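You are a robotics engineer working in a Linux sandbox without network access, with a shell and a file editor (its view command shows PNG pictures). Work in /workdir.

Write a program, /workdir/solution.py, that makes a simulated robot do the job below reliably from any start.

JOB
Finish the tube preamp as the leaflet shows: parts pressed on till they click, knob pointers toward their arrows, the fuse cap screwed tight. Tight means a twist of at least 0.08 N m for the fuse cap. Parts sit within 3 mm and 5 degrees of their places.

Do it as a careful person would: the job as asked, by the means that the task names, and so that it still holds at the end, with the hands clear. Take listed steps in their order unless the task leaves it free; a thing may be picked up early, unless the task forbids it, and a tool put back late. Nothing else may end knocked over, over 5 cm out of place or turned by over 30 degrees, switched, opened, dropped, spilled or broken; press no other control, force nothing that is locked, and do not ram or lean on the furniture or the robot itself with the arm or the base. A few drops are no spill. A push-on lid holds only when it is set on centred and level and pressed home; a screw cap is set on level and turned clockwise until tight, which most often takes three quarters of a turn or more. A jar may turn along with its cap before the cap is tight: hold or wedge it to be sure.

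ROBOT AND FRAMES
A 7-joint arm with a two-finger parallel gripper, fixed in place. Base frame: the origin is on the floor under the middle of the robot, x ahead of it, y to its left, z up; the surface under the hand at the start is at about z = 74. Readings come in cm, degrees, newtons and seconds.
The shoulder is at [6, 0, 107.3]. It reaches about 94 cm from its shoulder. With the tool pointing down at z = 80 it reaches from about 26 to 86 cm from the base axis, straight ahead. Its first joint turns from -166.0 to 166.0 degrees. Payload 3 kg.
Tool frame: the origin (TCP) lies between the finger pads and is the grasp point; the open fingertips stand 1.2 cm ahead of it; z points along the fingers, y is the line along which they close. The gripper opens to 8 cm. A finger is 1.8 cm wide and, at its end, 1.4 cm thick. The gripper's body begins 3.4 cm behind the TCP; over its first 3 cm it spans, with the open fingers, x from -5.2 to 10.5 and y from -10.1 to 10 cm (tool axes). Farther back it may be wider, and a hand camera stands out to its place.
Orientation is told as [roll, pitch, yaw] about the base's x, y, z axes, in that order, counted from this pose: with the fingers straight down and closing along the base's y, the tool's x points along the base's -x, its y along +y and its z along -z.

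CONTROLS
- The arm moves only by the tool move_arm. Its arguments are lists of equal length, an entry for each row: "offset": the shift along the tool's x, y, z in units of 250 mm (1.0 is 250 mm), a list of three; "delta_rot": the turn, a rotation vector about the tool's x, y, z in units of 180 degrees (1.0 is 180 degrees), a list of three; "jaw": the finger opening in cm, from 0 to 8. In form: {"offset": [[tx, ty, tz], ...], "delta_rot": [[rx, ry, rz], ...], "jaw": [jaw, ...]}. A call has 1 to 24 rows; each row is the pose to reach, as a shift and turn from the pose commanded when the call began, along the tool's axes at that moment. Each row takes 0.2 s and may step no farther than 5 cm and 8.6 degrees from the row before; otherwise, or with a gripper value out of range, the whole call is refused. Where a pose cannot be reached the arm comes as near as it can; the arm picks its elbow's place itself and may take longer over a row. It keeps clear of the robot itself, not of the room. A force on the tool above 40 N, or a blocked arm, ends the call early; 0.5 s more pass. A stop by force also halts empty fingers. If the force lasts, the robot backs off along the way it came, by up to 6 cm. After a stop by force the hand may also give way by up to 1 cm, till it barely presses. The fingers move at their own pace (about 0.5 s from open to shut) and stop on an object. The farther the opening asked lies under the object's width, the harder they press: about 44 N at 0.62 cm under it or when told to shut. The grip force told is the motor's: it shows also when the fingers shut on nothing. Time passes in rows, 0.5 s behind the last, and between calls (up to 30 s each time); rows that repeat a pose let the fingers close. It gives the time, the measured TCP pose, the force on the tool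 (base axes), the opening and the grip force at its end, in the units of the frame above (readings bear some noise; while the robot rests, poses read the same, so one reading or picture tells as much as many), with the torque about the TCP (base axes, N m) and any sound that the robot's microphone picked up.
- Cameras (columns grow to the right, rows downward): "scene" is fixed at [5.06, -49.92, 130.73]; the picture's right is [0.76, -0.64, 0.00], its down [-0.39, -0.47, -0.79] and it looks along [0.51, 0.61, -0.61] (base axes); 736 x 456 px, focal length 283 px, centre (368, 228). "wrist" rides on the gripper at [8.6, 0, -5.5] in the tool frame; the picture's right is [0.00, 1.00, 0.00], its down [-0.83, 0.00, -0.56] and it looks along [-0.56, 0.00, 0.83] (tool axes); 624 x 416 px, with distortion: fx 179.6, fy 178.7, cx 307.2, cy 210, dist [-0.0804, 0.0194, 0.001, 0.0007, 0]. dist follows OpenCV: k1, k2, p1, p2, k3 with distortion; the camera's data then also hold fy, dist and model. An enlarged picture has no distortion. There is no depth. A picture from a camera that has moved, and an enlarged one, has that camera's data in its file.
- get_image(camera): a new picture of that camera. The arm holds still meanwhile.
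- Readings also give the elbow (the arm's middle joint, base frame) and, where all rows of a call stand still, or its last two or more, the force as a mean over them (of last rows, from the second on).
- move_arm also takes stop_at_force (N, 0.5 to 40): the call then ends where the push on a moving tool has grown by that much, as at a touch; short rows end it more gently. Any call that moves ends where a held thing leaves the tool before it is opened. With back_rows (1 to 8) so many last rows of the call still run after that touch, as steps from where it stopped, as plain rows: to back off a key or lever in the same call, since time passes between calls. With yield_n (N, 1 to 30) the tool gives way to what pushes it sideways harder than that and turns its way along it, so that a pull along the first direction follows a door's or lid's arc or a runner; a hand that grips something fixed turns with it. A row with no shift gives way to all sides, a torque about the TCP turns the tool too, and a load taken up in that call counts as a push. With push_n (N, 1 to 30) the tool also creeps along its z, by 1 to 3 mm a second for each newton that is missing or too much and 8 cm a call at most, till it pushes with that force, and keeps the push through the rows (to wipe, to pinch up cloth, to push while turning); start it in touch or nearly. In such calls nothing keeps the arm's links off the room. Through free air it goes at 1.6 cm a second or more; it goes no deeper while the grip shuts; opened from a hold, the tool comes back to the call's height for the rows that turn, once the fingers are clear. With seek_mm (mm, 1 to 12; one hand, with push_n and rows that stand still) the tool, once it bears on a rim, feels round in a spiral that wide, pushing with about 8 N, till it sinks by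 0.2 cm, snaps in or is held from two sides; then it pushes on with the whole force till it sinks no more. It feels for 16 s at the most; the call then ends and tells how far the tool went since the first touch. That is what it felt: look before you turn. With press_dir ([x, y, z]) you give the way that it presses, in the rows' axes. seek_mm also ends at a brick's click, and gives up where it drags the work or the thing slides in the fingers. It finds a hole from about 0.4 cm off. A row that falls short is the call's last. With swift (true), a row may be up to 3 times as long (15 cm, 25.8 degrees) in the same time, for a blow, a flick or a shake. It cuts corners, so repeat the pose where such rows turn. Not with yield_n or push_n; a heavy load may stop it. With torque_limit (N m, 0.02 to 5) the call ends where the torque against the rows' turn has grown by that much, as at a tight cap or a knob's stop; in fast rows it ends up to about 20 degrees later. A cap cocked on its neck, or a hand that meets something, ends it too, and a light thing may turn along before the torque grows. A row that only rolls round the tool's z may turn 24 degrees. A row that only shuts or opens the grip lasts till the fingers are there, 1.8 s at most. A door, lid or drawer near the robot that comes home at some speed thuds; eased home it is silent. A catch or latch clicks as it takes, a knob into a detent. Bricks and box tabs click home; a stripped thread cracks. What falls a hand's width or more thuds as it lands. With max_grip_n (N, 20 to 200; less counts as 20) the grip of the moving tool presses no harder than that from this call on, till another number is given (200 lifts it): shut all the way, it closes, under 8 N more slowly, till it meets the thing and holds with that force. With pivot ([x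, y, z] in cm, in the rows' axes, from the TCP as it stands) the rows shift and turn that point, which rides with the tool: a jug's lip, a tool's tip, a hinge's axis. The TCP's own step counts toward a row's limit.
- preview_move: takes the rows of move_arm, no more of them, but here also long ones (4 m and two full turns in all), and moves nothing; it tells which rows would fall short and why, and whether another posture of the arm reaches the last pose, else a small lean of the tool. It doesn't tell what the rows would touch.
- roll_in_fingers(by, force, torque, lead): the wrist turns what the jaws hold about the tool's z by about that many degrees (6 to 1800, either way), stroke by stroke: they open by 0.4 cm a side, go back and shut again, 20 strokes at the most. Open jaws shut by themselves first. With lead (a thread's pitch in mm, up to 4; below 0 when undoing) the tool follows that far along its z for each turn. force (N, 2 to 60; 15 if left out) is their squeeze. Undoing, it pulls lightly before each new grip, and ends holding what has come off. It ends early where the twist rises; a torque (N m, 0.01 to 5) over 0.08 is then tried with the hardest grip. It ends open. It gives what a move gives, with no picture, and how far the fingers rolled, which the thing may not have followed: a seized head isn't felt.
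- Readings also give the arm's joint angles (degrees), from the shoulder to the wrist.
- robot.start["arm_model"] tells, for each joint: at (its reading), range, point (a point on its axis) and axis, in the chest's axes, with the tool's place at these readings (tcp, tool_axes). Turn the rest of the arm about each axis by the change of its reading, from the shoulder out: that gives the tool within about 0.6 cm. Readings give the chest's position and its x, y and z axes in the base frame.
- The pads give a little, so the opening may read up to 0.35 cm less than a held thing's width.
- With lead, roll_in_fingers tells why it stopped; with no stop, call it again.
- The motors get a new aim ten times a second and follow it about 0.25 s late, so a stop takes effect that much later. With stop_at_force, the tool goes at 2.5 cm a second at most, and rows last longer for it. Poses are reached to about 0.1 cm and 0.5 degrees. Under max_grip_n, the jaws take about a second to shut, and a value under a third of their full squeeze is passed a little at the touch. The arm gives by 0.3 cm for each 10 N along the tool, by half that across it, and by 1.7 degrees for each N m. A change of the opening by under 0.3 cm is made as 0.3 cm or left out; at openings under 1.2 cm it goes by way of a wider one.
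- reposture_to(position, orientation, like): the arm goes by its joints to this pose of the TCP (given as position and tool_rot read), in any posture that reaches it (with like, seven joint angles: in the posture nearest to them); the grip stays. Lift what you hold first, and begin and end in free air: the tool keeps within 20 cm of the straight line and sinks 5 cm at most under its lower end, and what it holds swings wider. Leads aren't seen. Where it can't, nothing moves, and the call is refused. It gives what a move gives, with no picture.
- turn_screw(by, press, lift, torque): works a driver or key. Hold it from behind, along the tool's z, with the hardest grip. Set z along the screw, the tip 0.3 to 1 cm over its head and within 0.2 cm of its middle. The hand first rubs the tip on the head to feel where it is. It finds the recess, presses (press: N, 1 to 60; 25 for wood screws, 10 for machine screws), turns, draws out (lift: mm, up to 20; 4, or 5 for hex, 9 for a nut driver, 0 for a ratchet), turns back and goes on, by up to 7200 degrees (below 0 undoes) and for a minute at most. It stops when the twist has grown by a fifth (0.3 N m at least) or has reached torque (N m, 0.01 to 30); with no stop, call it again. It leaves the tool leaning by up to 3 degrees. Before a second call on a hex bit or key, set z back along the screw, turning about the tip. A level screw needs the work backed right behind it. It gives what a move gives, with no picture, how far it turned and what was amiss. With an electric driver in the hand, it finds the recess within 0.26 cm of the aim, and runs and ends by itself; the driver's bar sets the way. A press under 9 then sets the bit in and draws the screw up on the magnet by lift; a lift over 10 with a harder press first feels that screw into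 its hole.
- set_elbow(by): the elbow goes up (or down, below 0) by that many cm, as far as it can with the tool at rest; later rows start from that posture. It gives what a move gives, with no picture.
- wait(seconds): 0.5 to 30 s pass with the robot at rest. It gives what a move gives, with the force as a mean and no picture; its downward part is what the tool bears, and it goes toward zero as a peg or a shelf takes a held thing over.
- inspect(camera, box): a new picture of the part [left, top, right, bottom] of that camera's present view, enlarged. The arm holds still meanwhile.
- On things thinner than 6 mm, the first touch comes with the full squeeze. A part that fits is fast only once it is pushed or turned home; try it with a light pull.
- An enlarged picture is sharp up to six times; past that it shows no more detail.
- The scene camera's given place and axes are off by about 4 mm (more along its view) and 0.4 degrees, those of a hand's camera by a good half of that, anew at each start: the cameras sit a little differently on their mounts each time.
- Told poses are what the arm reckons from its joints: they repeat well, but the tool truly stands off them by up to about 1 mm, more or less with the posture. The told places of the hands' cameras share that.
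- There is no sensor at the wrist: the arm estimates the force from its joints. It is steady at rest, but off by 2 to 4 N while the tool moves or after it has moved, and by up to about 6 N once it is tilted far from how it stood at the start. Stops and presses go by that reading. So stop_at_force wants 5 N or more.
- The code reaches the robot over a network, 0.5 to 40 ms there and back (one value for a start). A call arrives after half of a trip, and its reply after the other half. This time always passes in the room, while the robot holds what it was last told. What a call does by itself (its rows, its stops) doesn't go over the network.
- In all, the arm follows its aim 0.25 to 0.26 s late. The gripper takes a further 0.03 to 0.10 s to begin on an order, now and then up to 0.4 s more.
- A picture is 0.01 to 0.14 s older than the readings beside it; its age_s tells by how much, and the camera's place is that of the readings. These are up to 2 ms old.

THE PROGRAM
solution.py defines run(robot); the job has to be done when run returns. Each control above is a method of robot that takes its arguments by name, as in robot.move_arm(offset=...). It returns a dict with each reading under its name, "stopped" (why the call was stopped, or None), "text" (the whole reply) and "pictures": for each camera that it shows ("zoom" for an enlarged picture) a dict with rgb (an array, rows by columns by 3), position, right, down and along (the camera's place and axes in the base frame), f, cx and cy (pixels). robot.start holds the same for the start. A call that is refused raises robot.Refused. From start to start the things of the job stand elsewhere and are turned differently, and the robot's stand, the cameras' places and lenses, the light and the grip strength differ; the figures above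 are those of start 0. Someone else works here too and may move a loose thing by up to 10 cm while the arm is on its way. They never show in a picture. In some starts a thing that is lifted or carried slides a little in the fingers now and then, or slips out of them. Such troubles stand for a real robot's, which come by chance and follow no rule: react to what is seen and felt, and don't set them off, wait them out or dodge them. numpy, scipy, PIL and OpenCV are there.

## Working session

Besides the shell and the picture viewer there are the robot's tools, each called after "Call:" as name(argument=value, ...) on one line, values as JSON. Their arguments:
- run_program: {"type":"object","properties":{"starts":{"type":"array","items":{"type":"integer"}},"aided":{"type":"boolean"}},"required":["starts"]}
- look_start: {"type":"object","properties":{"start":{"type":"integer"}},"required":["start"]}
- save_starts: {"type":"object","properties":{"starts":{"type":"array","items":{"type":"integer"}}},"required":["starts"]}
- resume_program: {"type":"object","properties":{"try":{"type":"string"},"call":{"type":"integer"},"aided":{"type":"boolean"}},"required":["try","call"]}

Start 0 reads:
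time_s: 0.0
position: [47.35, -6.79, 101.15]
tool_rot: [0.1, -0.1, -0.4]
force: [0.0, 0.0, 0.0]
ft_torque: [0.0, 0.0, 0.0]
gripper_width: 8.0
grip_force: 0.2
joint angles: [-5.7, -17.8, -3.6, 147.3, -1.2, 50.4, -8.1]
elbow: [4.11, -0.32, 139.89]
chest position: [-0.04, -0.01, 107.3]
chest axes: [[1.0, -0.0004, 0.0], [0.0004, 1.0, 0.0], [0.0, 0.0, 1.0]]
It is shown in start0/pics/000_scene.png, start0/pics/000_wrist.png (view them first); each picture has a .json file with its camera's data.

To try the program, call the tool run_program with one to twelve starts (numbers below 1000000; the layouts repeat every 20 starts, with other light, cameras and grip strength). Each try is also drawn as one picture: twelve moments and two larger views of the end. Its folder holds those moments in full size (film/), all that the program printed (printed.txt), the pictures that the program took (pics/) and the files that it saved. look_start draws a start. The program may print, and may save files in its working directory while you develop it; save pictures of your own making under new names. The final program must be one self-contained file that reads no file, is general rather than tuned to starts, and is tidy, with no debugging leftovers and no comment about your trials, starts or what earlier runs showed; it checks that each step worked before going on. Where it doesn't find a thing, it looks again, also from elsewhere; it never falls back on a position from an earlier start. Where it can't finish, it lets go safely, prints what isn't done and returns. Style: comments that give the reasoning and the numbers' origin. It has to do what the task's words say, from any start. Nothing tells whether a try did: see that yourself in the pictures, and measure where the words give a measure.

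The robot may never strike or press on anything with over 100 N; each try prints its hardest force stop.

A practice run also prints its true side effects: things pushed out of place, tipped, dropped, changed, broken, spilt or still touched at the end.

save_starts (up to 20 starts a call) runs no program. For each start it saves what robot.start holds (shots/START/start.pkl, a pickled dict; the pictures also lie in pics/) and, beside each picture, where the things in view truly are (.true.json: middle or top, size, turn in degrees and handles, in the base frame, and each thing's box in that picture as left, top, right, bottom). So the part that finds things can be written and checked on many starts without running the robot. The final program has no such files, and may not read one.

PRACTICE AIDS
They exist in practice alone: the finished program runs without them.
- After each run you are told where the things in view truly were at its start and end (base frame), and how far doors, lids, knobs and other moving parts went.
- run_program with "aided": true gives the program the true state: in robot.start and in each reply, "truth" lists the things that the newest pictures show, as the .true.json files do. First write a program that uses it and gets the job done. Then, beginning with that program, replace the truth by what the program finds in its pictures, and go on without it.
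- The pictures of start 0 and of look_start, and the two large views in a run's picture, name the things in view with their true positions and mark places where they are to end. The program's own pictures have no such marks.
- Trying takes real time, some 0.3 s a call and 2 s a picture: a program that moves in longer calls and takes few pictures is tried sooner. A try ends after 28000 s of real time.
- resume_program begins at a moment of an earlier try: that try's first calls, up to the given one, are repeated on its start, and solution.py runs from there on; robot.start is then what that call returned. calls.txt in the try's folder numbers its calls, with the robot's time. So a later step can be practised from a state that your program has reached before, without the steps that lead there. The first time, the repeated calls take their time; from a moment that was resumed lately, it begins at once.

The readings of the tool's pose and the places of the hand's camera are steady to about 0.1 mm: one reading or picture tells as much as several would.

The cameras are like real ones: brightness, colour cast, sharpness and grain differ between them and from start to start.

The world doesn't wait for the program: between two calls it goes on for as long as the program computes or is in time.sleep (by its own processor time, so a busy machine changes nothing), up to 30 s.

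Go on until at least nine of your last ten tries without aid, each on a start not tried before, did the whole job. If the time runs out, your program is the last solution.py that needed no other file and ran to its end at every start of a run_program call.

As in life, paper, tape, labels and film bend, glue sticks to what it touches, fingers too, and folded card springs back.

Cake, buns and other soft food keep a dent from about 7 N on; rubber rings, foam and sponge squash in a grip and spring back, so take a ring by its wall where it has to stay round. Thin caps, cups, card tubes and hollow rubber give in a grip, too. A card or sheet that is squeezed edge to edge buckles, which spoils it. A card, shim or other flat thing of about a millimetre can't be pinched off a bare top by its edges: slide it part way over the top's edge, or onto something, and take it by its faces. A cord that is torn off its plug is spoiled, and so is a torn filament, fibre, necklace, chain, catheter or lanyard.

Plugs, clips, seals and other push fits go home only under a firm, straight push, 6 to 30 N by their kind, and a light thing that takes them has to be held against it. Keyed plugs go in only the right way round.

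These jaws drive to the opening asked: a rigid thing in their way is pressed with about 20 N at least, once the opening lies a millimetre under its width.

```bash
cd /workdir && ls -laR . | head -50 && cat start0/pics/*.json; nproc; free -g; python3 -c "import cv2, scipy, numpy; print(cv2.__version__, scipy.__version__, numpy.__version__)"
```

```text
.:
total 16
drwxr-xr-x  4 agent agent 4096 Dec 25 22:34 .
drwxr-xr-x 22 root  root  4096 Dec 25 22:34 ..
drwxr-xr-x  2 agent agent 4096 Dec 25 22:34 pics
drwxr-xr-x  3 agent agent 4096 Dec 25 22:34 start0

./pics:
total 8
drwxr-xr-x 2 agent agent 4096 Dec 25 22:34 .
drwxr-xr-x 4 agent agent 4096 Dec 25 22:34 ..

./start0:
total 12
drwxr-xr-x 3 agent agent 4096 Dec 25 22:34 .
drwxr-xr-x 4 agent agent 4096 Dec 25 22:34 ..
drwxr-xr-x 2 agent agent 4096 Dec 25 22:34 pics

./start0/pics:
total 860
drwxr-xr-x 2 agent agent   4096 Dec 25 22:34 .
drwxr-xr-x 3 agent agent   4096 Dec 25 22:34 ..
-rw-r--r-- 1 agent agent    195 Jan  1  1970 000_scene.json
-rw-r--r-- 1 agent agent 516807 Jan  1  1970 000_scene.png
-rw-r--r-- 1 agent agent    271 Jan  1  1970 000_wrist.json
-rw-r--r-- 1 agent agent 340076 Jan  1  1970 000_wrist.png
{"position": [5.06, -49.92, 130.73], "right": [0.7644, -0.6447, 0.0], "down": [-0.3928, -0.4658, -0.7929], "along": [0.5112, 0.6061, -0.6093], "f": 282.6, "cx": 368.0, "cy": 228.0, "age_s": 0.04}{"position": [38.76, -6.75, 106.51], "right": [0.0059, 1.0, 0.0009], "down": [0.8252, -0.0055, 0.5649], "along": [0.5648, -0.0025, -0.8252], "f": 179.6, "cx": 307.2, "cy": 210.0, "fy": 178.7, "dist": [-0.0804, 0.0194, 0.001, 0.0007, 0], "model": "radial", "age_s": 0.026}2
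               total        used        free      shared  buff/cache   available
Mem:               3           0           3           0           0           3
Swap:              0           0           0
4.12.0 1.16.1 2.3.5
```

View /workdir/start0/pics/000_scene.png

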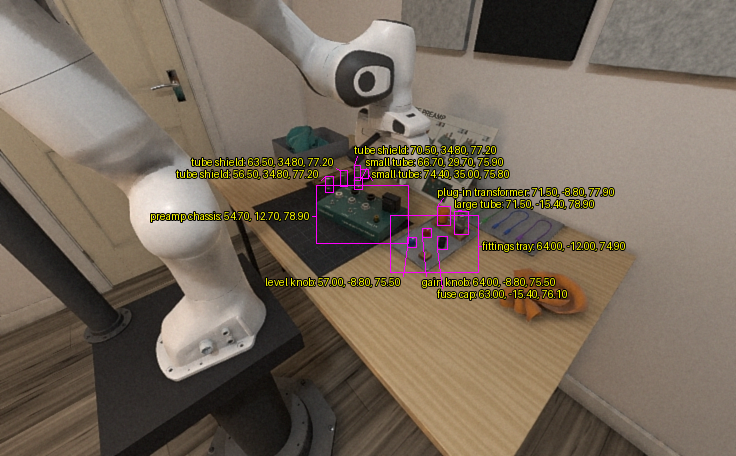

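View /workdir/start0/pics/000_wrist.png

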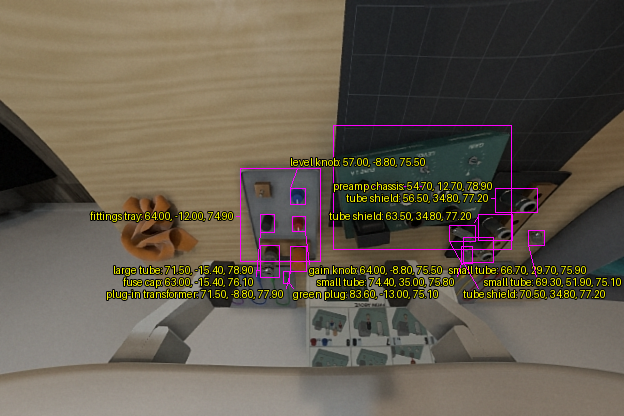

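Call:
save_starts(starts=[0,1,2,3,4,5,6,7,8,9,10,11,12,13,14,15,16,17,18,19])

```text
shots/0: start.pkl, pics/000_scene.true.json, pics/000_wrist.true.json
shots/1: start.pkl, pics/000_scene.true.json, pics/000_wrist.true.json
shots/2: start.pkl, pics/000_scene.true.json, pics/000_wrist.true.json
shots/3: start.pkl, pics/000_scene.true.json, pics/000_wrist.true.json
shots/4: start.pkl, pics/000_scene.true.json, pics/000_wrist.true.json
shots/5: start.pkl, pics/000_scene.true.json, pics/000_wrist.true.json
shots/6: start.pkl, pics/000_scene.true.json, pics/000_wrist.true.json
shots/7: start.pkl, pics/000_scene.true.json, pics/000_wrist.true.json
shots/8: start.pkl, pics/000_scene.true.json, pics/000_wrist.true.json
shots/9: start.pkl, pics/000_scene.true.json, pics/000_wrist.true.json
shots/10: start.pkl, pics/000_scene.true.json, pics/000_wrist.true.json
shots/11: start.pkl, pics/000_scene.true.json, pics/000_wrist.true.json
shots/12: start.pkl, pics/000_scene.true.json, pics/000_wrist.true.json
shots/13: start.pkl, pics/000_scene.true.json, pics/000_wrist.true.json
shots/14: start.pkl, pics/000_scene.true.json, pics/000_wrist.true.json
shots/15: start.pkl, pics/000_scene.true.json, pics/000_wrist.true.json
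shots/16: start.pkl, pics/000_scene.true.json, pics/000_wrist.true.json
shots/17: start.pkl, pics/000_scene.true.json, pics/000_wrist.true.json
shots/18: start.pkl, pics/000_scene.true.json, pics/000_wrist.true.json
shots/19: start.pkl, pics/000_scene.true.json, pics/000_wrist.true.json
```

```bash
cd /workdir && ls -R shots/0; cat shots/0/pics/000_scene.true.json; echo; cat shots/0/pics/000_wrist.true.json; python3 -c "
import pickle
s=pickle.load(open('shots/0/start.pkl','rb'))
for k,v in s.items():
    if k!='pictures': print(k,':',v)
    else:
        for c,p in v.items(): print(c,{a:(b.shape if a=='rgb' else b) for a,b in p.items()})
"
```

```text
shots/0:
pics
start.pkl

shots/0/pics:
000_scene.json
000_scene.png
000_scene.true.json
000_wrist.json
000_wrist.png
000_wrist.true.json
{"time_s": 0.0, "things": [{"name": "preamp chassis", "centre": [54.7, 12.7, 78.9], "size": [27.0, 16.5, 9.8], "yaw": -78.0, "tilt": 0, "foot_top_z": [74.0, 83.8], "box": [316, 185, 408, 243]}, {"name": "small tube", "centre": [66.7, 29.7, 75.9], "size": [2.1, 2.1, 5.3], "yaw": -108.0, "tilt": 117, "foot_top_z": [73.7, 78.0], "box": [354, 177, 362, 189]}, {"name": "small tube", "centre": [69.3, 51.9, 75.1], "size": [2.1, 2.1, 5.3], "yaw": 136.0, "tilt": 90, "foot_top_z": [73.6, 76.5]}, {"name": "small tube", "centre": [74.4, 35.0, 75.8], "size": [2.1, 2.1, 5.3], "yaw": -29.0, "tilt": 99, "foot_top_z": [74.2, 77.5], "box": [360, 169, 368, 178]}, {"name": "tube shield", "centre": [56.5, 34.8, 77.2], "size": [2.7, 2.7, 5.5], "yaw": -90.0, "tilt": 0, "foot_top_z": [74.5, 80.0], "box": [325, 176, 333, 192]}, {"name": "tube shield", "centre": [63.5, 34.8, 77.2], "size": [2.7, 2.7, 5.5], "yaw": -90.0, "tilt": 0, "foot_top_z": [74.5, 80.0], "box": [340, 170, 347, 186]}, {"name": "tube shield",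 "centre": [70.5, 34.8, 77.2], "size": [2.7, 2.7, 5.5], "yaw": -90.0, "tilt": 0, "foot_top_z": [74.5, 80.0], "box": [354, 165, 360, 180]}, {"name": "large tube", "centre": [71.5, -15.4, 78.9], "size": [3.2, 3.2, 8.3], "yaw": -90.0, "tilt": 0, "foot_top_z": [74.8, 83.1], "box": [454, 211, 468, 234]}, {"name": "plug-in transformer", "centre": [71.5, -8.8, 77.9], "size": [3.4, 3.4, 6.3], "yaw": -90.0, "tilt": 0, "foot_top_z": [74.8, 81.1], "box": [437, 206, 450, 225]}, {"name": "gain knob", "centre": [64.0, -8.8, 75.5], "size": [2.9, 2.9, 2.0], "yaw": -90.0, "tilt": 0, "foot_top_z": [74.5, 76.5], "box": [422, 228, 431, 237]}, {"name": "level knob", "centre": [57.0, -8.8, 75.5], "size": [2.9, 2.9, 2.0], "yaw": -90.0, "tilt": 0, "foot_top_z": [74.5, 76.5], "box": [407, 237, 416, 247]}, {"name": "fuse cap", "centre": [63.0, -15.4, 76.1], "size": [2.3, 2.3, 3.2], "yaw": -90.0, "tilt": 0, "foot_top_z": [74.5, 77.7], "box": [437, 236, 447, 249]}, {"name": "fittings tray", "centre": [64.0, -12.0, 74.9], "size": [15.0, 25.0, 1.9], "yaw": -90.0, "tilt": 0, "foot_top_z": [74.0, 75.9], "box": [390, 215, 478, 272]}, {"name": "green plug", "centre": [83.6, -13.0, 75.1], "size": [1.1, 1.1, 5.1], "yaw": -90.0, "tilt": 90, "foot_top_z": [74.5, 75.6]}]}
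{"time_s": 0.0, "things": [{"name": "preamp chassis", "centre": [54.7, 12.7, 78.9], "size": [27.0, 16.5, 9.8], "yaw": -78.0, "tilt": 0, "foot_top_z": [74.0, 83.8], "box": [333, 125, 511, 249]}, {"name": "small tube", "centre": [66.7, 29.7, 75.9], "size": [2.1, 2.1, 5.3], "yaw": -108.0, "tilt": 117, "foot_top_z": [73.7, 78.0], "box": [449, 225, 475, 241]}, {"name": "small tube", "centre": [69.3, 51.9, 75.1], "size": [2.1, 2.1, 5.3], "yaw": 136.0, "tilt": 90, "foot_top_z": [73.6, 76.5], "box": [528, 230, 544, 245]}, {"name": "small tube", "centre": [74.4, 35.0, 75.8], "size": [2.1, 2.1, 5.3], "yaw": -29.0, "tilt": 99, "foot_top_z": [74.2, 77.5], "box": [461, 246, 472, 263]}, {"name": "tube shield", "centre": [56.5, 34.8, 77.2], "size": [2.7, 2.7, 5.5], "yaw": -90.0, "tilt": 0, "foot_top_z": [74.5, 80.0], "box": [495, 188, 537, 212]}, {"name": "tube shield", "centre": [63.5, 34.8, 77.2], "size": [2.7, 2.7, 5.5], "yaw": -90.0, "tilt": 0, "foot_top_z": [74.5, 80.0], "box": [478, 214, 512, 240]}, {"name": "tube shield", "centre": [70.5, 34.8, 77.2], "size": [2.7, 2.7, 5.5], "yaw": -90.0, "tilt": 0, "foot_top_z": [74.5, 80.0], "box": [463, 237, 493, 262]}, {"name": "large tube", "centre": [71.5, -15.4, 78.9], "size": [3.2, 3.2, 8.3], "yaw": -90.0, "tilt": 0, "foot_top_z": [74.8, 83.1], "box": [260, 245, 279, 277]}, {"name": "plug-in transformer", "centre": [71.5, -8.8, 77.9], "size": [3.4, 3.4, 6.3], "yaw": -90.0, "tilt": 0, "foot_top_z": [74.8, 81.1], "box": [290, 246, 306, 271]}, {"name": "gain knob", "centre": [64.0, -8.8, 75.5], "size": [2.9, 2.9, 2.0], "yaw": -90.0, "tilt": 0, "foot_top_z": [74.5, 76.5], "box": [292, 216, 305, 231]}, {"name": "level knob", "centre": [57.0, -8.8, 75.5], "size": [2.9, 2.9, 2.0], "yaw": -90.0, "tilt": 0, "foot_top_z": [74.5, 76.5], "box": [290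, 188, 305, 204]}, {"name": "fuse cap", "centre": [63.0, -15.4, 76.1], "size": [2.3, 2.3, 3.2], "yaw": -90.0, "tilt": 0, "foot_top_z": [74.5, 77.7], "box": [260, 214, 274, 232]}, {"name": "fittings tray", "centre": [64.0, -12.0, 74.9], "size": [15.0, 25.0, 1.9], "yaw": -90.0, "tilt": 0, "foot_top_z": [74.0, 75.9], "box": [240, 168, 320, 261]}, {"name": "green plug", "centre": [83.6, -13.0, 75.1], "size": [1.1, 1.1, 5.1], "yaw": -90.0, "tilt": 90, "foot_top_z": [74.5, 75.6], "box": [283, 271, 289, 283]}]}stopped : None
text : time_s: 0.0
position: [47.35, -6.79, 101.15]
tool_rot: [0.1, -0.1, -0.4]
force: [0.0, 0.0, 0.0]
ft_torque: [0.0, 0.0, 0.0]
gripper_width: 8.0
grip_force: 0.2
joint angles: [-5.7, -17.8, -3.6, 147.3, -1.2, 50.4, -8.1]
elbow: [4.11, -0.32, 139.89]
chest position: [-0.04, -0.01, 107.3]
chest axes: [[1.0, -0.0004, 0.0], [0.0004, 1.0, 0.0], [0.0, 0.0, 1.0]]
time_s : 0.0
position : [47.35, -6.79, 101.15]
tool_rot : [0.1, -0.1, -0.4]
force : [0.0, 0.0, 0.0]
ft_torque : [0.0, 0.0, 0.0]
gripper_width : 8.0
grip_force : 0.2
joint angles : [-5.7, -17.8, -3.6, 147.3, -1.2, 50.4, -8.1]
elbow : [4.11, -0.32, 139.89]
chest position : [-0.04, -0.01, 107.3]
chest axes : [[1.0, -0.0004, 0.0], [0.0004, 1.0, 0.0], [0.0, 0.0, 1.0]]
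scene {'position': array([  5.06, -49.92, 130.73]), 'right': array([ 0.7644, -0.6447,  0.    ]), 'down': array([-0.3928, -0.4658, -0.7929]), 'along': array([ 0.5112,  0.6061, -0.6093]), 'f': 282.6, 'cx': 368.0, 'cy': 228.0, 'age_s': 0.04, 'rgb': (456, 736, 3)}
wrist {'position': array([ 38.76,  -6.75, 106.51]), 'right': array([5.9e-03, 1.0e+00, 9.0e-04]), 'down': array([ 0.8252, -0.0055,  0.5649]), 'along': array([ 0.5648, -0.0025, -0.8252]), 'f': 179.6, 'cx': 307.2, 'cy': 210.0, 'fy': 178.7, 'dist': array([-0.0804,  0.0194,  0.001 ,  0.0007,  0.    ]), 'model': 'radial', 'age_s': 0.026, 'rgb': (416, 624, 3)}
arm_model : {'at': [-5.74, -17.81, -3.6, 147.31, -1.23, 50.41, -8.06], 'range': [[-164.0, 164.0], [-99.0, 99.0], [-164.0, 164.0], [6.0, 174.0], [-164.0, 164.0], [-33.0, 179.0], [-209.0, 119.0]], 'point': [[6.0, 0.0, 0.0], [6.0, 0.0, 0.0], [-3.62, 0.97, 30.09], [4.13, -0.33, 32.6], [38.61, -5.55, 14.53], [38.61, -5.55, 14.53], [47.33, -6.8, 3.84]], 'axis': [[0.0, 0.0, 1.0], [0.1, 0.995, 0.0], [-0.3044, 0.0306, 0.9521], [0.1593, 0.987, 0.0192], [0.7634, -0.1108, -0.6364], [0.1459, 0.9893, 0.0027], [0.0015, 0.0025, -1.0]], 'slides': [False, False, False, False, False, False, False], 'tcp': [47.34, -6.78, -6.16], 'tool_axes': [[-1.0, 0.0058, -0.0015], [0.0058, 1.0, 0.0025], [0.0015, 0.0025, -1.0]]}
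```

```bash
cd /workdir && python3 -c "
import json
for s in range(20):
    th={}
    print('--',s)
    seen=set()
    for c in ['scene','wrist']:
        for t in json.load(open(f'shots/{s}/pics/000_{c}.true.json'))['things']:
            k=(t['name'],tuple(t['centre']))
            if k in seen: continue
            seen.add(k)
            if t['name'] in('small tube','tube shield'): continue
            print('  ',t['name'],t['centre'],t['size'],t['yaw'],t['tilt'],t['foot_top_z'], {k:v for k,v in t.items() if k not in('name','centre','size','yaw','tilt','foot_top_z','box')})
"
python3 -c "
from PIL import Image
for c in ['scene','wrist']:
  for g in range(2):
    ims=[Image.open(f'/workdir/shots/{s}/pics/000_{c}.png') for s in range(g*9,g*9+9)]
    w,h=ims[0].size
    M=Image.new('RGB',(3*w,3*h))
    for i,im in enumerate(ims): M.paste(im,((i%3)*w,(i//3)*h))
    M.save(f'/tmp/{c}{g}.png')
"
```

```text
-- 0
   preamp chassis [54.7, 12.7, 78.9] [27.0, 16.5, 9.8] -78.0 0 [74.0, 83.8] {}
   large tube [71.5, -15.4, 78.9] [3.2, 3.2, 8.3] -90.0 0 [74.8, 83.1] {}
   plug-in transformer [71.5, -8.8, 77.9] [3.4, 3.4, 6.3] -90.0 0 [74.8, 81.1] {}
   gain knob [64.0, -8.8, 75.5] [2.9, 2.9, 2.0] -90.0 0 [74.5, 76.5] {}
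   level knob [57.0, -8.8, 75.5] [2.9, 2.9, 2.0] -90.0 0 [74.5, 76.5] {}
   fuse cap [63.0, -15.4, 76.1] [2.3, 2.3, 3.2] -90.0 0 [74.5, 77.7] {}
   fittings tray [64.0, -12.0, 74.9] [15.0, 25.0, 1.9] -90.0 0 [74.0, 75.9] {}
   green plug [83.6, -13.0, 75.1] [1.1, 1.1, 5.1] -90.0 90 [74.5, 75.6] {}
-- 1
   preamp chassis [38.4, 48.2, 78.9] [27.0, 16.5, 9.8] -43.0 0 [74.0, 83.8] {}
   large tube [68.5, 39.7, 78.9] [3.2, 3.2, 8.3] -45.0 0 [74.8, 83.1] {}
   plug-in transformer [63.8, 44.3, 77.9] [3.4, 3.4, 6.3] -45.0 0 [74.8, 81.1] {}
   gain knob [58.5, 39.0, 75.5] [2.9, 2.9, 2.0] -45.0 0 [74.5, 76.5] {}
   level knob [53.6, 34.1, 75.5] [2.9, 2.9, 2.0] -45.0 0 [74.5, 76.5] {}
   fuse cap [62.5, 33.7, 76.1] [2.3, 2.3, 3.2] -45.0 0 [74.5, 77.7] {}
-- 2
   preamp chassis [55.7, 15.6, 78.9] [27.0, 16.5, 9.8] 162.0 0 [74.0, 83.8] {}
   large tube [70.1, -10.5, 78.9] [3.2, 3.2, 8.3] -92.0 0 [74.8, 83.1] {}
   plug-in transformer [70.3, -3.9, 77.9] [3.4, 3.4, 6.3] -92.0 0 [74.8, 81.1] {}
   gain knob [62.8, -3.6, 75.5] [2.9, 2.9, 2.0] -92.0 0 [74.5, 76.5] {}
   level knob [55.8, -3.4, 75.5] [2.9, 2.9, 2.0] -92.0 0 [74.5, 76.5] {}
   fuse cap [61.6, -10.2, 76.1] [2.3, 2.3, 3.2] -92.0 0 [74.5, 77.7] {}
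   fittings tray [62.7, -6.8, 74.9] [15.0, 25.0, 1.9] -92.0 0 [74.0, 75.9] {}
-- 3
   preamp chassis [55.7, 9.7, 78.9] [27.0, 16.5, 9.8] -95.0 0 [74.0, 83.8] {}
   large tube [71.6, -19.9, 78.9] [3.2, 3.2, 8.3] -92.0 0 [74.8, 83.1] {}
   plug-in transformer [71.8, -13.3, 77.9] [3.4, 3.4, 6.3] -92.0 0 [74.8, 81.1] {}
   gain knob [64.3, -13.1, 75.5] [2.9, 2.9, 2.0] -92.0 0 [74.5, 76.5] {}
   level knob [57.3, -12.9, 75.5] [2.9, 2.9, 2.0] -92.0 0 [74.5, 76.5] {}
   fuse cap [63.1, -19.6, 76.1] [2.3, 2.3, 3.2] -92.0 0 [74.5, 77.7] {}
   fittings tray [64.2, -16.2, 74.9] [15.0, 25.0, 1.9] -92.0 0 [74.0, 75.9] {}
-- 4
   preamp chassis [55.0, 43.3, 78.9] [27.0, 16.5, 9.8] 58.0 0 [74.0, 83.8] {}
   large tube [78.7, 30.2, 78.9] [3.2, 3.2, 8.3] -42.0 0 [74.8, 83.1] {}
   plug-in transformer [73.8, 34.6, 77.9] [3.4, 3.4, 6.3] -42.0 0 [74.8, 81.1] {}
   gain knob [68.8, 29.0, 75.5] [2.9, 2.9, 2.0] -42.0 0 [74.5, 76.5] {}
   level knob [64.1, 23.8, 75.5] [2.9, 2.9, 2.0] -42.0 0 [74.5, 76.5] {}
   fuse cap [73.0, 23.9, 76.1] [2.3, 2.3, 3.2] -42.0 0 [74.5, 77.7] {}
   tube tray [36.1, 61.5, 74.9] [15.0, 25.0, 1.9] -45.0 0 [74.0, 75.9] {}
-- 5
   preamp chassis [63.8, 17.4, 78.9] [27.0, 16.5, 9.8] 32.0 0 [74.0, 83.8] {}
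   large tube [80.5, -9.9, 78.9] [3.2, 3.2, 8.3] -92.0 0 [74.8, 83.1] {}
   plug-in transformer [80.6, -3.3, 77.9] [3.4, 3.4, 6.3] -92.0 0 [74.8, 81.1] {}
   gain knob [73.1, -3.1, 75.5] [2.9, 2.9, 2.0] -92.0 0 [74.5, 76.5] {}
   level knob [66.1, -3.0, 75.5] [2.9, 2.9, 2.0] -92.0 0 [74.5, 76.5] {}
   fuse cap [72.0, -9.7, 76.1] [2.3, 2.3, 3.2] -92.0 0 [74.5, 77.7] {}
-- 6
   preamp chassis [66.0, -5.2, 78.9] [27.0, 16.5, 9.8] -160.0 0 [74.0, 83.8] {}
   large tube [76.1, -33.8, 78.9] [3.2, 3.2, 8.3] -84.0 0 [74.8, 83.1] {}
   plug-in transformer [75.4, -27.2, 77.9] [3.4, 3.4, 6.3] -84.0 0 [74.8, 81.1] {}
   gain knob [67.9, -28.0, 75.5] [2.9, 2.9, 2.0] -84.0 0 [74.5, 76.5] {}
   level knob [61.0, -28.7, 75.5] [2.9, 2.9, 2.0] -84.0 0 [74.5, 76.5] {}
   fuse cap [67.6, -34.6, 76.1] [2.3, 2.3, 3.2] -84.0 0 [74.5, 77.7] {}
-- 7
   preamp chassis [66.3, 17.9, 78.9] [27.0, 16.5, 9.8] -1.0 0 [74.0, 83.8] {}
   large tube [70.4, -10.4, 78.9] [3.2, 3.2, 8.3] -91.0 0 [74.8, 83.1] {}
   plug-in transformer [70.6, -3.8, 77.9] [3.4, 3.4, 6.3] -91.0 0 [74.8, 81.1] {}
   gain knob [63.1, -3.7, 75.5] [2.9, 2.9, 2.0] -91.0 0 [74.5, 76.5] {}
   level knob [56.1, -3.6, 75.5] [2.9, 2.9, 2.0] -91.0 0 [74.5, 76.5] {}
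   fuse cap [61.9, -10.3, 76.1] [2.3, 2.3, 3.2] -91.0 0 [74.5, 77.7] {}
   fittings tray [63.0, -6.9, 74.9] [15.0, 25.0, 1.9] -91.0 0 [74.0, 75.9] {}
-- 8
   preamp chassis [59.2, 34.6, 78.9] [27.0, 16.5, 9.8] -165.0 0 [74.0, 83.8] {}
   large tube [84.8, 21.6, 78.9] [3.2, 3.2, 8.3] -46.0 0 [74.8, 83.1] {}
   plug-in transformer [80.2, 26.4, 77.9] [3.4, 3.4, 6.3] -46.0 0 [74.8, 81.1] {}
   gain knob [74.8, 21.1, 75.5] [2.9, 2.9, 2.0] -46.0 0 [74.5, 76.5] {}
   level knob [69.8, 16.2, 75.5] [2.9, 2.9, 2.0] -46.0 0 [74.5, 76.5] {}
   fuse cap [78.7, 15.7, 76.1] [2.3, 2.3, 3.2] -46.0 0 [74.5, 77.7] {}
   tube tray [43.1, 54.5, 74.9] [15.0, 25.0, 1.9] -45.0 0 [74.0, 75.9] {}
-- 9
   preamp chassis [56.8, 7.3, 78.9] [27.0, 16.5, 9.8] -21.0 0 [74.0, 83.8] {}
   fuse [54.9, -20.1, 76.1] [0.6, 0.6, 3.2] -92.0 0 [74.5, 77.7] {}
   large tube [70.8, -20.6, 78.9] [3.2, 3.2, 8.3] -92.0 0 [74.8, 83.1] {}
   plug-in transformer [71.0, -14.0, 77.9] [3.4, 3.4, 6.3] -92.0 0 [74.8, 81.1] {}
   gain knob [63.6, -13.7, 75.5] [2.9, 2.9, 2.0] -92.0 0 [74.5, 76.5] {}
   level knob [56.6, -13.5, 75.5] [2.9, 2.9, 2.0] -92.0 0 [74.5, 76.5] {}
   fuse cap [62.3, -20.3, 76.1] [2.3, 2.3, 3.2] -92.0 0 [74.5, 77.7] {}
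   tube tray [64.0, 33.0, 74.9] [15.0, 25.0, 1.9] -90.0 0 [74.0, 75.9] {}
   fittings tray [63.5, -16.9, 74.9] [15.0, 25.0, 1.9] -92.0 0 [74.0, 75.9] {}
-- 10
   preamp chassis [61.6, 17.8, 78.9] [27.0, 16.5, 9.8] 114.0 0 [74.0, 83.8] {}
   large tube [76.5, -10.4, 78.9] [3.2, 3.2, 8.3] -90.0 0 [74.8, 83.1] {}
   plug-in transformer [76.5, -3.8, 77.9] [3.4, 3.4, 6.3] -90.0 0 [74.8, 81.1] {}
   gain knob [69.0, -3.8, 75.5] [2.9, 2.9, 2.0] -90.0 0 [74.5, 76.5] {}
   level knob [62.0, -3.8, 75.5] [2.9, 2.9, 2.0] -90.0 0 [74.5, 76.5] {}
   fuse cap [68.0, -10.4, 76.1] [2.3, 2.3, 3.2] -90.0 0 [74.5, 77.7] {}
   fittings tray [69.0, -7.0, 74.9] [15.0, 25.0, 1.9] -90.0 0 [74.0, 75.9] {}
-- 11
   preamp chassis [70.4, 2.4, 78.9] [27.0, 16.5, 9.8] 23.0 0 [74.0, 83.8] {}
   large tube [81.4, -25.0, 78.9] [3.2, 3.2, 8.3] -93.0 0 [74.8, 83.1] {}
   plug-in transformer [81.8, -18.4, 77.9] [3.4, 3.4, 6.3] -93.0 0 [74.8, 81.1] {}
   gain knob [74.3, -18.0, 75.5] [2.9, 2.9, 2.0] -93.0 0 [74.5, 76.5] {}
   level knob [67.3, -17.7, 75.5] [2.9, 2.9, 2.0] -93.0 0 [74.5, 76.5] {}
   fuse cap [72.9, -24.6, 76.1] [2.3, 2.3, 3.2] -93.0 0 [74.5, 77.7] {}
   tube tray [74.0, 28.0, 74.9] [15.0, 25.0, 1.9] -90.0 0 [74.0, 75.9] {}
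-- 12
   preamp chassis [33.9, 48.3, 78.9] [27.0, 16.5, 9.8] 26.0 0 [74.0, 83.8] {}
   large tube [68.5, 39.7, 78.9] [3.2, 3.2, 8.3] -45.0 0 [74.8, 83.1] {}
   plug-in transformer [63.8, 44.3, 77.9] [3.4, 3.4, 6.3] -45.0 0 [74.8, 81.1] {}
   gain knob [58.5, 39.0, 75.5] [2.9, 2.9, 2.0] -45.0 0 [74.5, 76.5] {}
   level knob [53.6, 34.1, 75.5] [2.9, 2.9, 2.0] -45.0 0 [74.5, 76.5] {}
   fuse cap [62.5, 33.7, 76.1] [2.3, 2.3, 3.2] -45.0 0 [74.5, 77.7] {}
   tube tray [25.4, 72.1, 74.9] [15.0, 25.0, 1.9] -45.0 0 [74.0, 75.9] {}
-- 13
   preamp chassis [71.0, 2.8, 78.9] [27.0, 16.5, 9.8] -102.0 0 [74.0, 83.8] {}
   large tube [76.5, -25.4, 78.9] [3.2, 3.2, 8.3] -90.0 0 [74.8, 83.1] {}
   plug-in transformer [76.5, -18.8, 77.9] [3.4, 3.4, 6.3] -90.0 0 [74.8, 81.1] {}
   gain knob [69.0, -18.8, 75.5] [2.9, 2.9, 2.0] -90.0 0 [74.5, 76.5] {}
   level knob [62.0, -18.8, 75.5] [2.9, 2.9, 2.0] -90.0 0 [74.5, 76.5] {}
   fuse cap [68.0, -25.4, 76.1] [2.3, 2.3, 3.2] -90.0 0 [74.5, 77.7] {}
   tube tray [69.0, 28.0, 74.9] [15.0, 25.0, 1.9] -90.0 0 [74.0, 75.9] {}
-- 14
   preamp chassis [56.2, 9.8, 78.9] [27.0, 16.5, 9.8] -17.0 0 [74.0, 83.8] {}
   large tube [71.5, -20.4, 78.9] [3.2, 3.2, 8.3] -90.0 0 [74.8, 83.1] {}
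   plug-in transformer [71.5, -13.8, 77.9] [3.4, 3.4, 6.3] -90.0 0 [74.8, 81.1] {}
   gain knob [64.0, -13.8, 75.5] [2.9, 2.9, 2.0] -90.0 0 [74.5, 76.5] {}
   level knob [57.0, -13.8, 75.5] [2.9, 2.9, 2.0] -90.0 0 [74.5, 76.5] {}
   fuse cap [63.0, -20.4, 76.1] [2.3, 2.3, 3.2] -90.0 0 [74.5, 77.7] {}
   tube tray [64.0, 33.0, 74.9] [15.0, 25.0, 1.9] -90.0 0 [74.0, 75.9] {}
-- 15
   preamp chassis [77.3, 13.7, 78.9] [27.0, 16.5, 9.8] -178.0 0 [74.0, 83.8] {}
   large tube [85.9, -13.8, 78.9] [3.2, 3.2, 8.3] -85.0 0 [74.8, 83.1] {}
   plug-in transformer [85.2, -7.3, 77.9] [3.4, 3.4, 6.3] -85.0 0 [74.8, 81.1] {}
   gain knob [77.8, -8.0, 75.5] [2.9, 2.9, 2.0] -85.0 0 [74.5, 76.5] {}
   level knob [70.8, -8.6, 75.5] [2.9, 2.9, 2.0] -85.0 0 [74.5, 76.5] {}
   fuse cap [77.4, -14.6, 76.1] [2.3, 2.3, 3.2] -85.0 0 [74.5, 77.7] {}
-- 16
   preamp chassis [64.2, 3.4, 78.9] [27.0, 16.5, 9.8] 92.0 0 [74.0, 83.8] {}
   large tube [71.5, -25.4, 78.9] [3.2, 3.2, 8.3] -90.0 0 [74.8, 83.1] {}
   plug-in transformer [71.5, -18.8, 77.9] [3.4, 3.4, 6.3] -90.0 0 [74.8, 81.1] {}
   gain knob [64.0, -18.8, 75.5] [2.9, 2.9, 2.0] -90.0 0 [74.5, 76.5] {}
   level knob [57.0, -18.8, 75.5] [2.9, 2.9, 2.0] -90.0 0 [74.5, 76.5] {}
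   fuse cap [63.0, -25.4, 76.1] [2.3, 2.3, 3.2] -90.0 0 [74.5, 77.7] {}
   fittings tray [64.0, -22.0, 74.9] [15.0, 25.0, 1.9] -90.0 0 [74.0, 75.9] {}
-- 17
   preamp chassis [57.9, 11.5, 78.9] [27.0, 16.5, 9.8] 93.0 0 [74.0, 83.8] {}
   large tube [71.5, -15.4, 78.9] [3.2, 3.2, 8.3] -90.0 0 [74.8, 83.1] {}
   plug-in transformer [71.5, -8.8, 77.9] [3.4, 3.4, 6.3] -90.0 0 [74.8, 81.1] {}
   gain knob [64.0, -8.8, 75.5] [2.9, 2.9, 2.0] -90.0 0 [74.5, 76.5] {}
   level knob [57.0, -8.8, 75.5] [2.9, 2.9, 2.0] -90.0 0 [74.5, 76.5] {}
   fuse cap [63.0, -15.4, 76.1] [2.3, 2.3, 3.2] -90.0 0 [74.5, 77.7] {}
-- 18
   preamp chassis [41.0, 44.4, 78.9] [27.0, 16.5, 9.8] -151.0 0 [74.0, 83.8] {}
   large tube [70.7, 35.5, 78.9] [3.2, 3.2, 8.3] -44.0 0 [74.8, 83.1] {}
   plug-in transformer [65.9, 40.1, 77.9] [3.4, 3.4, 6.3] -44.0 0 [74.8, 81.1] {}
   gain knob [60.7, 34.7, 75.5] [2.9, 2.9, 2.0] -44.0 0 [74.5, 76.5] {}
   level knob [55.8, 29.7, 75.5] [2.9, 2.9, 2.0] -44.0 0 [74.5, 76.5] {}
   fuse cap [64.7, 29.4, 76.1] [2.3, 2.3, 3.2] -44.0 0 [74.5, 77.7] {}
-- 19
   preamp chassis [49.3, 38.4, 78.9] [27.0, 16.5, 9.8] -36.0 0 [74.0, 83.8] {}
   large tube [78.9, 29.8, 78.9] [3.2, 3.2, 8.3] -45.0 0 [74.8, 83.1] {}
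   plug-in transformer [74.3, 34.5, 77.9] [3.4, 3.4, 6.3] -45.0 0 [74.8, 81.1] {}
   gain knob [69.0, 29.2, 75.5] [2.9, 2.9, 2.0] -45.0 0 [74.5, 76.5] {}
   level knob [64.0, 24.2, 75.5] [2.9, 2.9, 2.0] -45.0 0 [74.5, 76.5] {}
   fuse cap [72.9, 23.8, 76.1] [2.3, 2.3, 3.2] -45.0 0 [74.5, 77.7] {}
   fittings tray [71.2, 26.9, 74.9] [15.0, 25.0, 1.9] -45.0 0 [74.0, 75.9] {}
```

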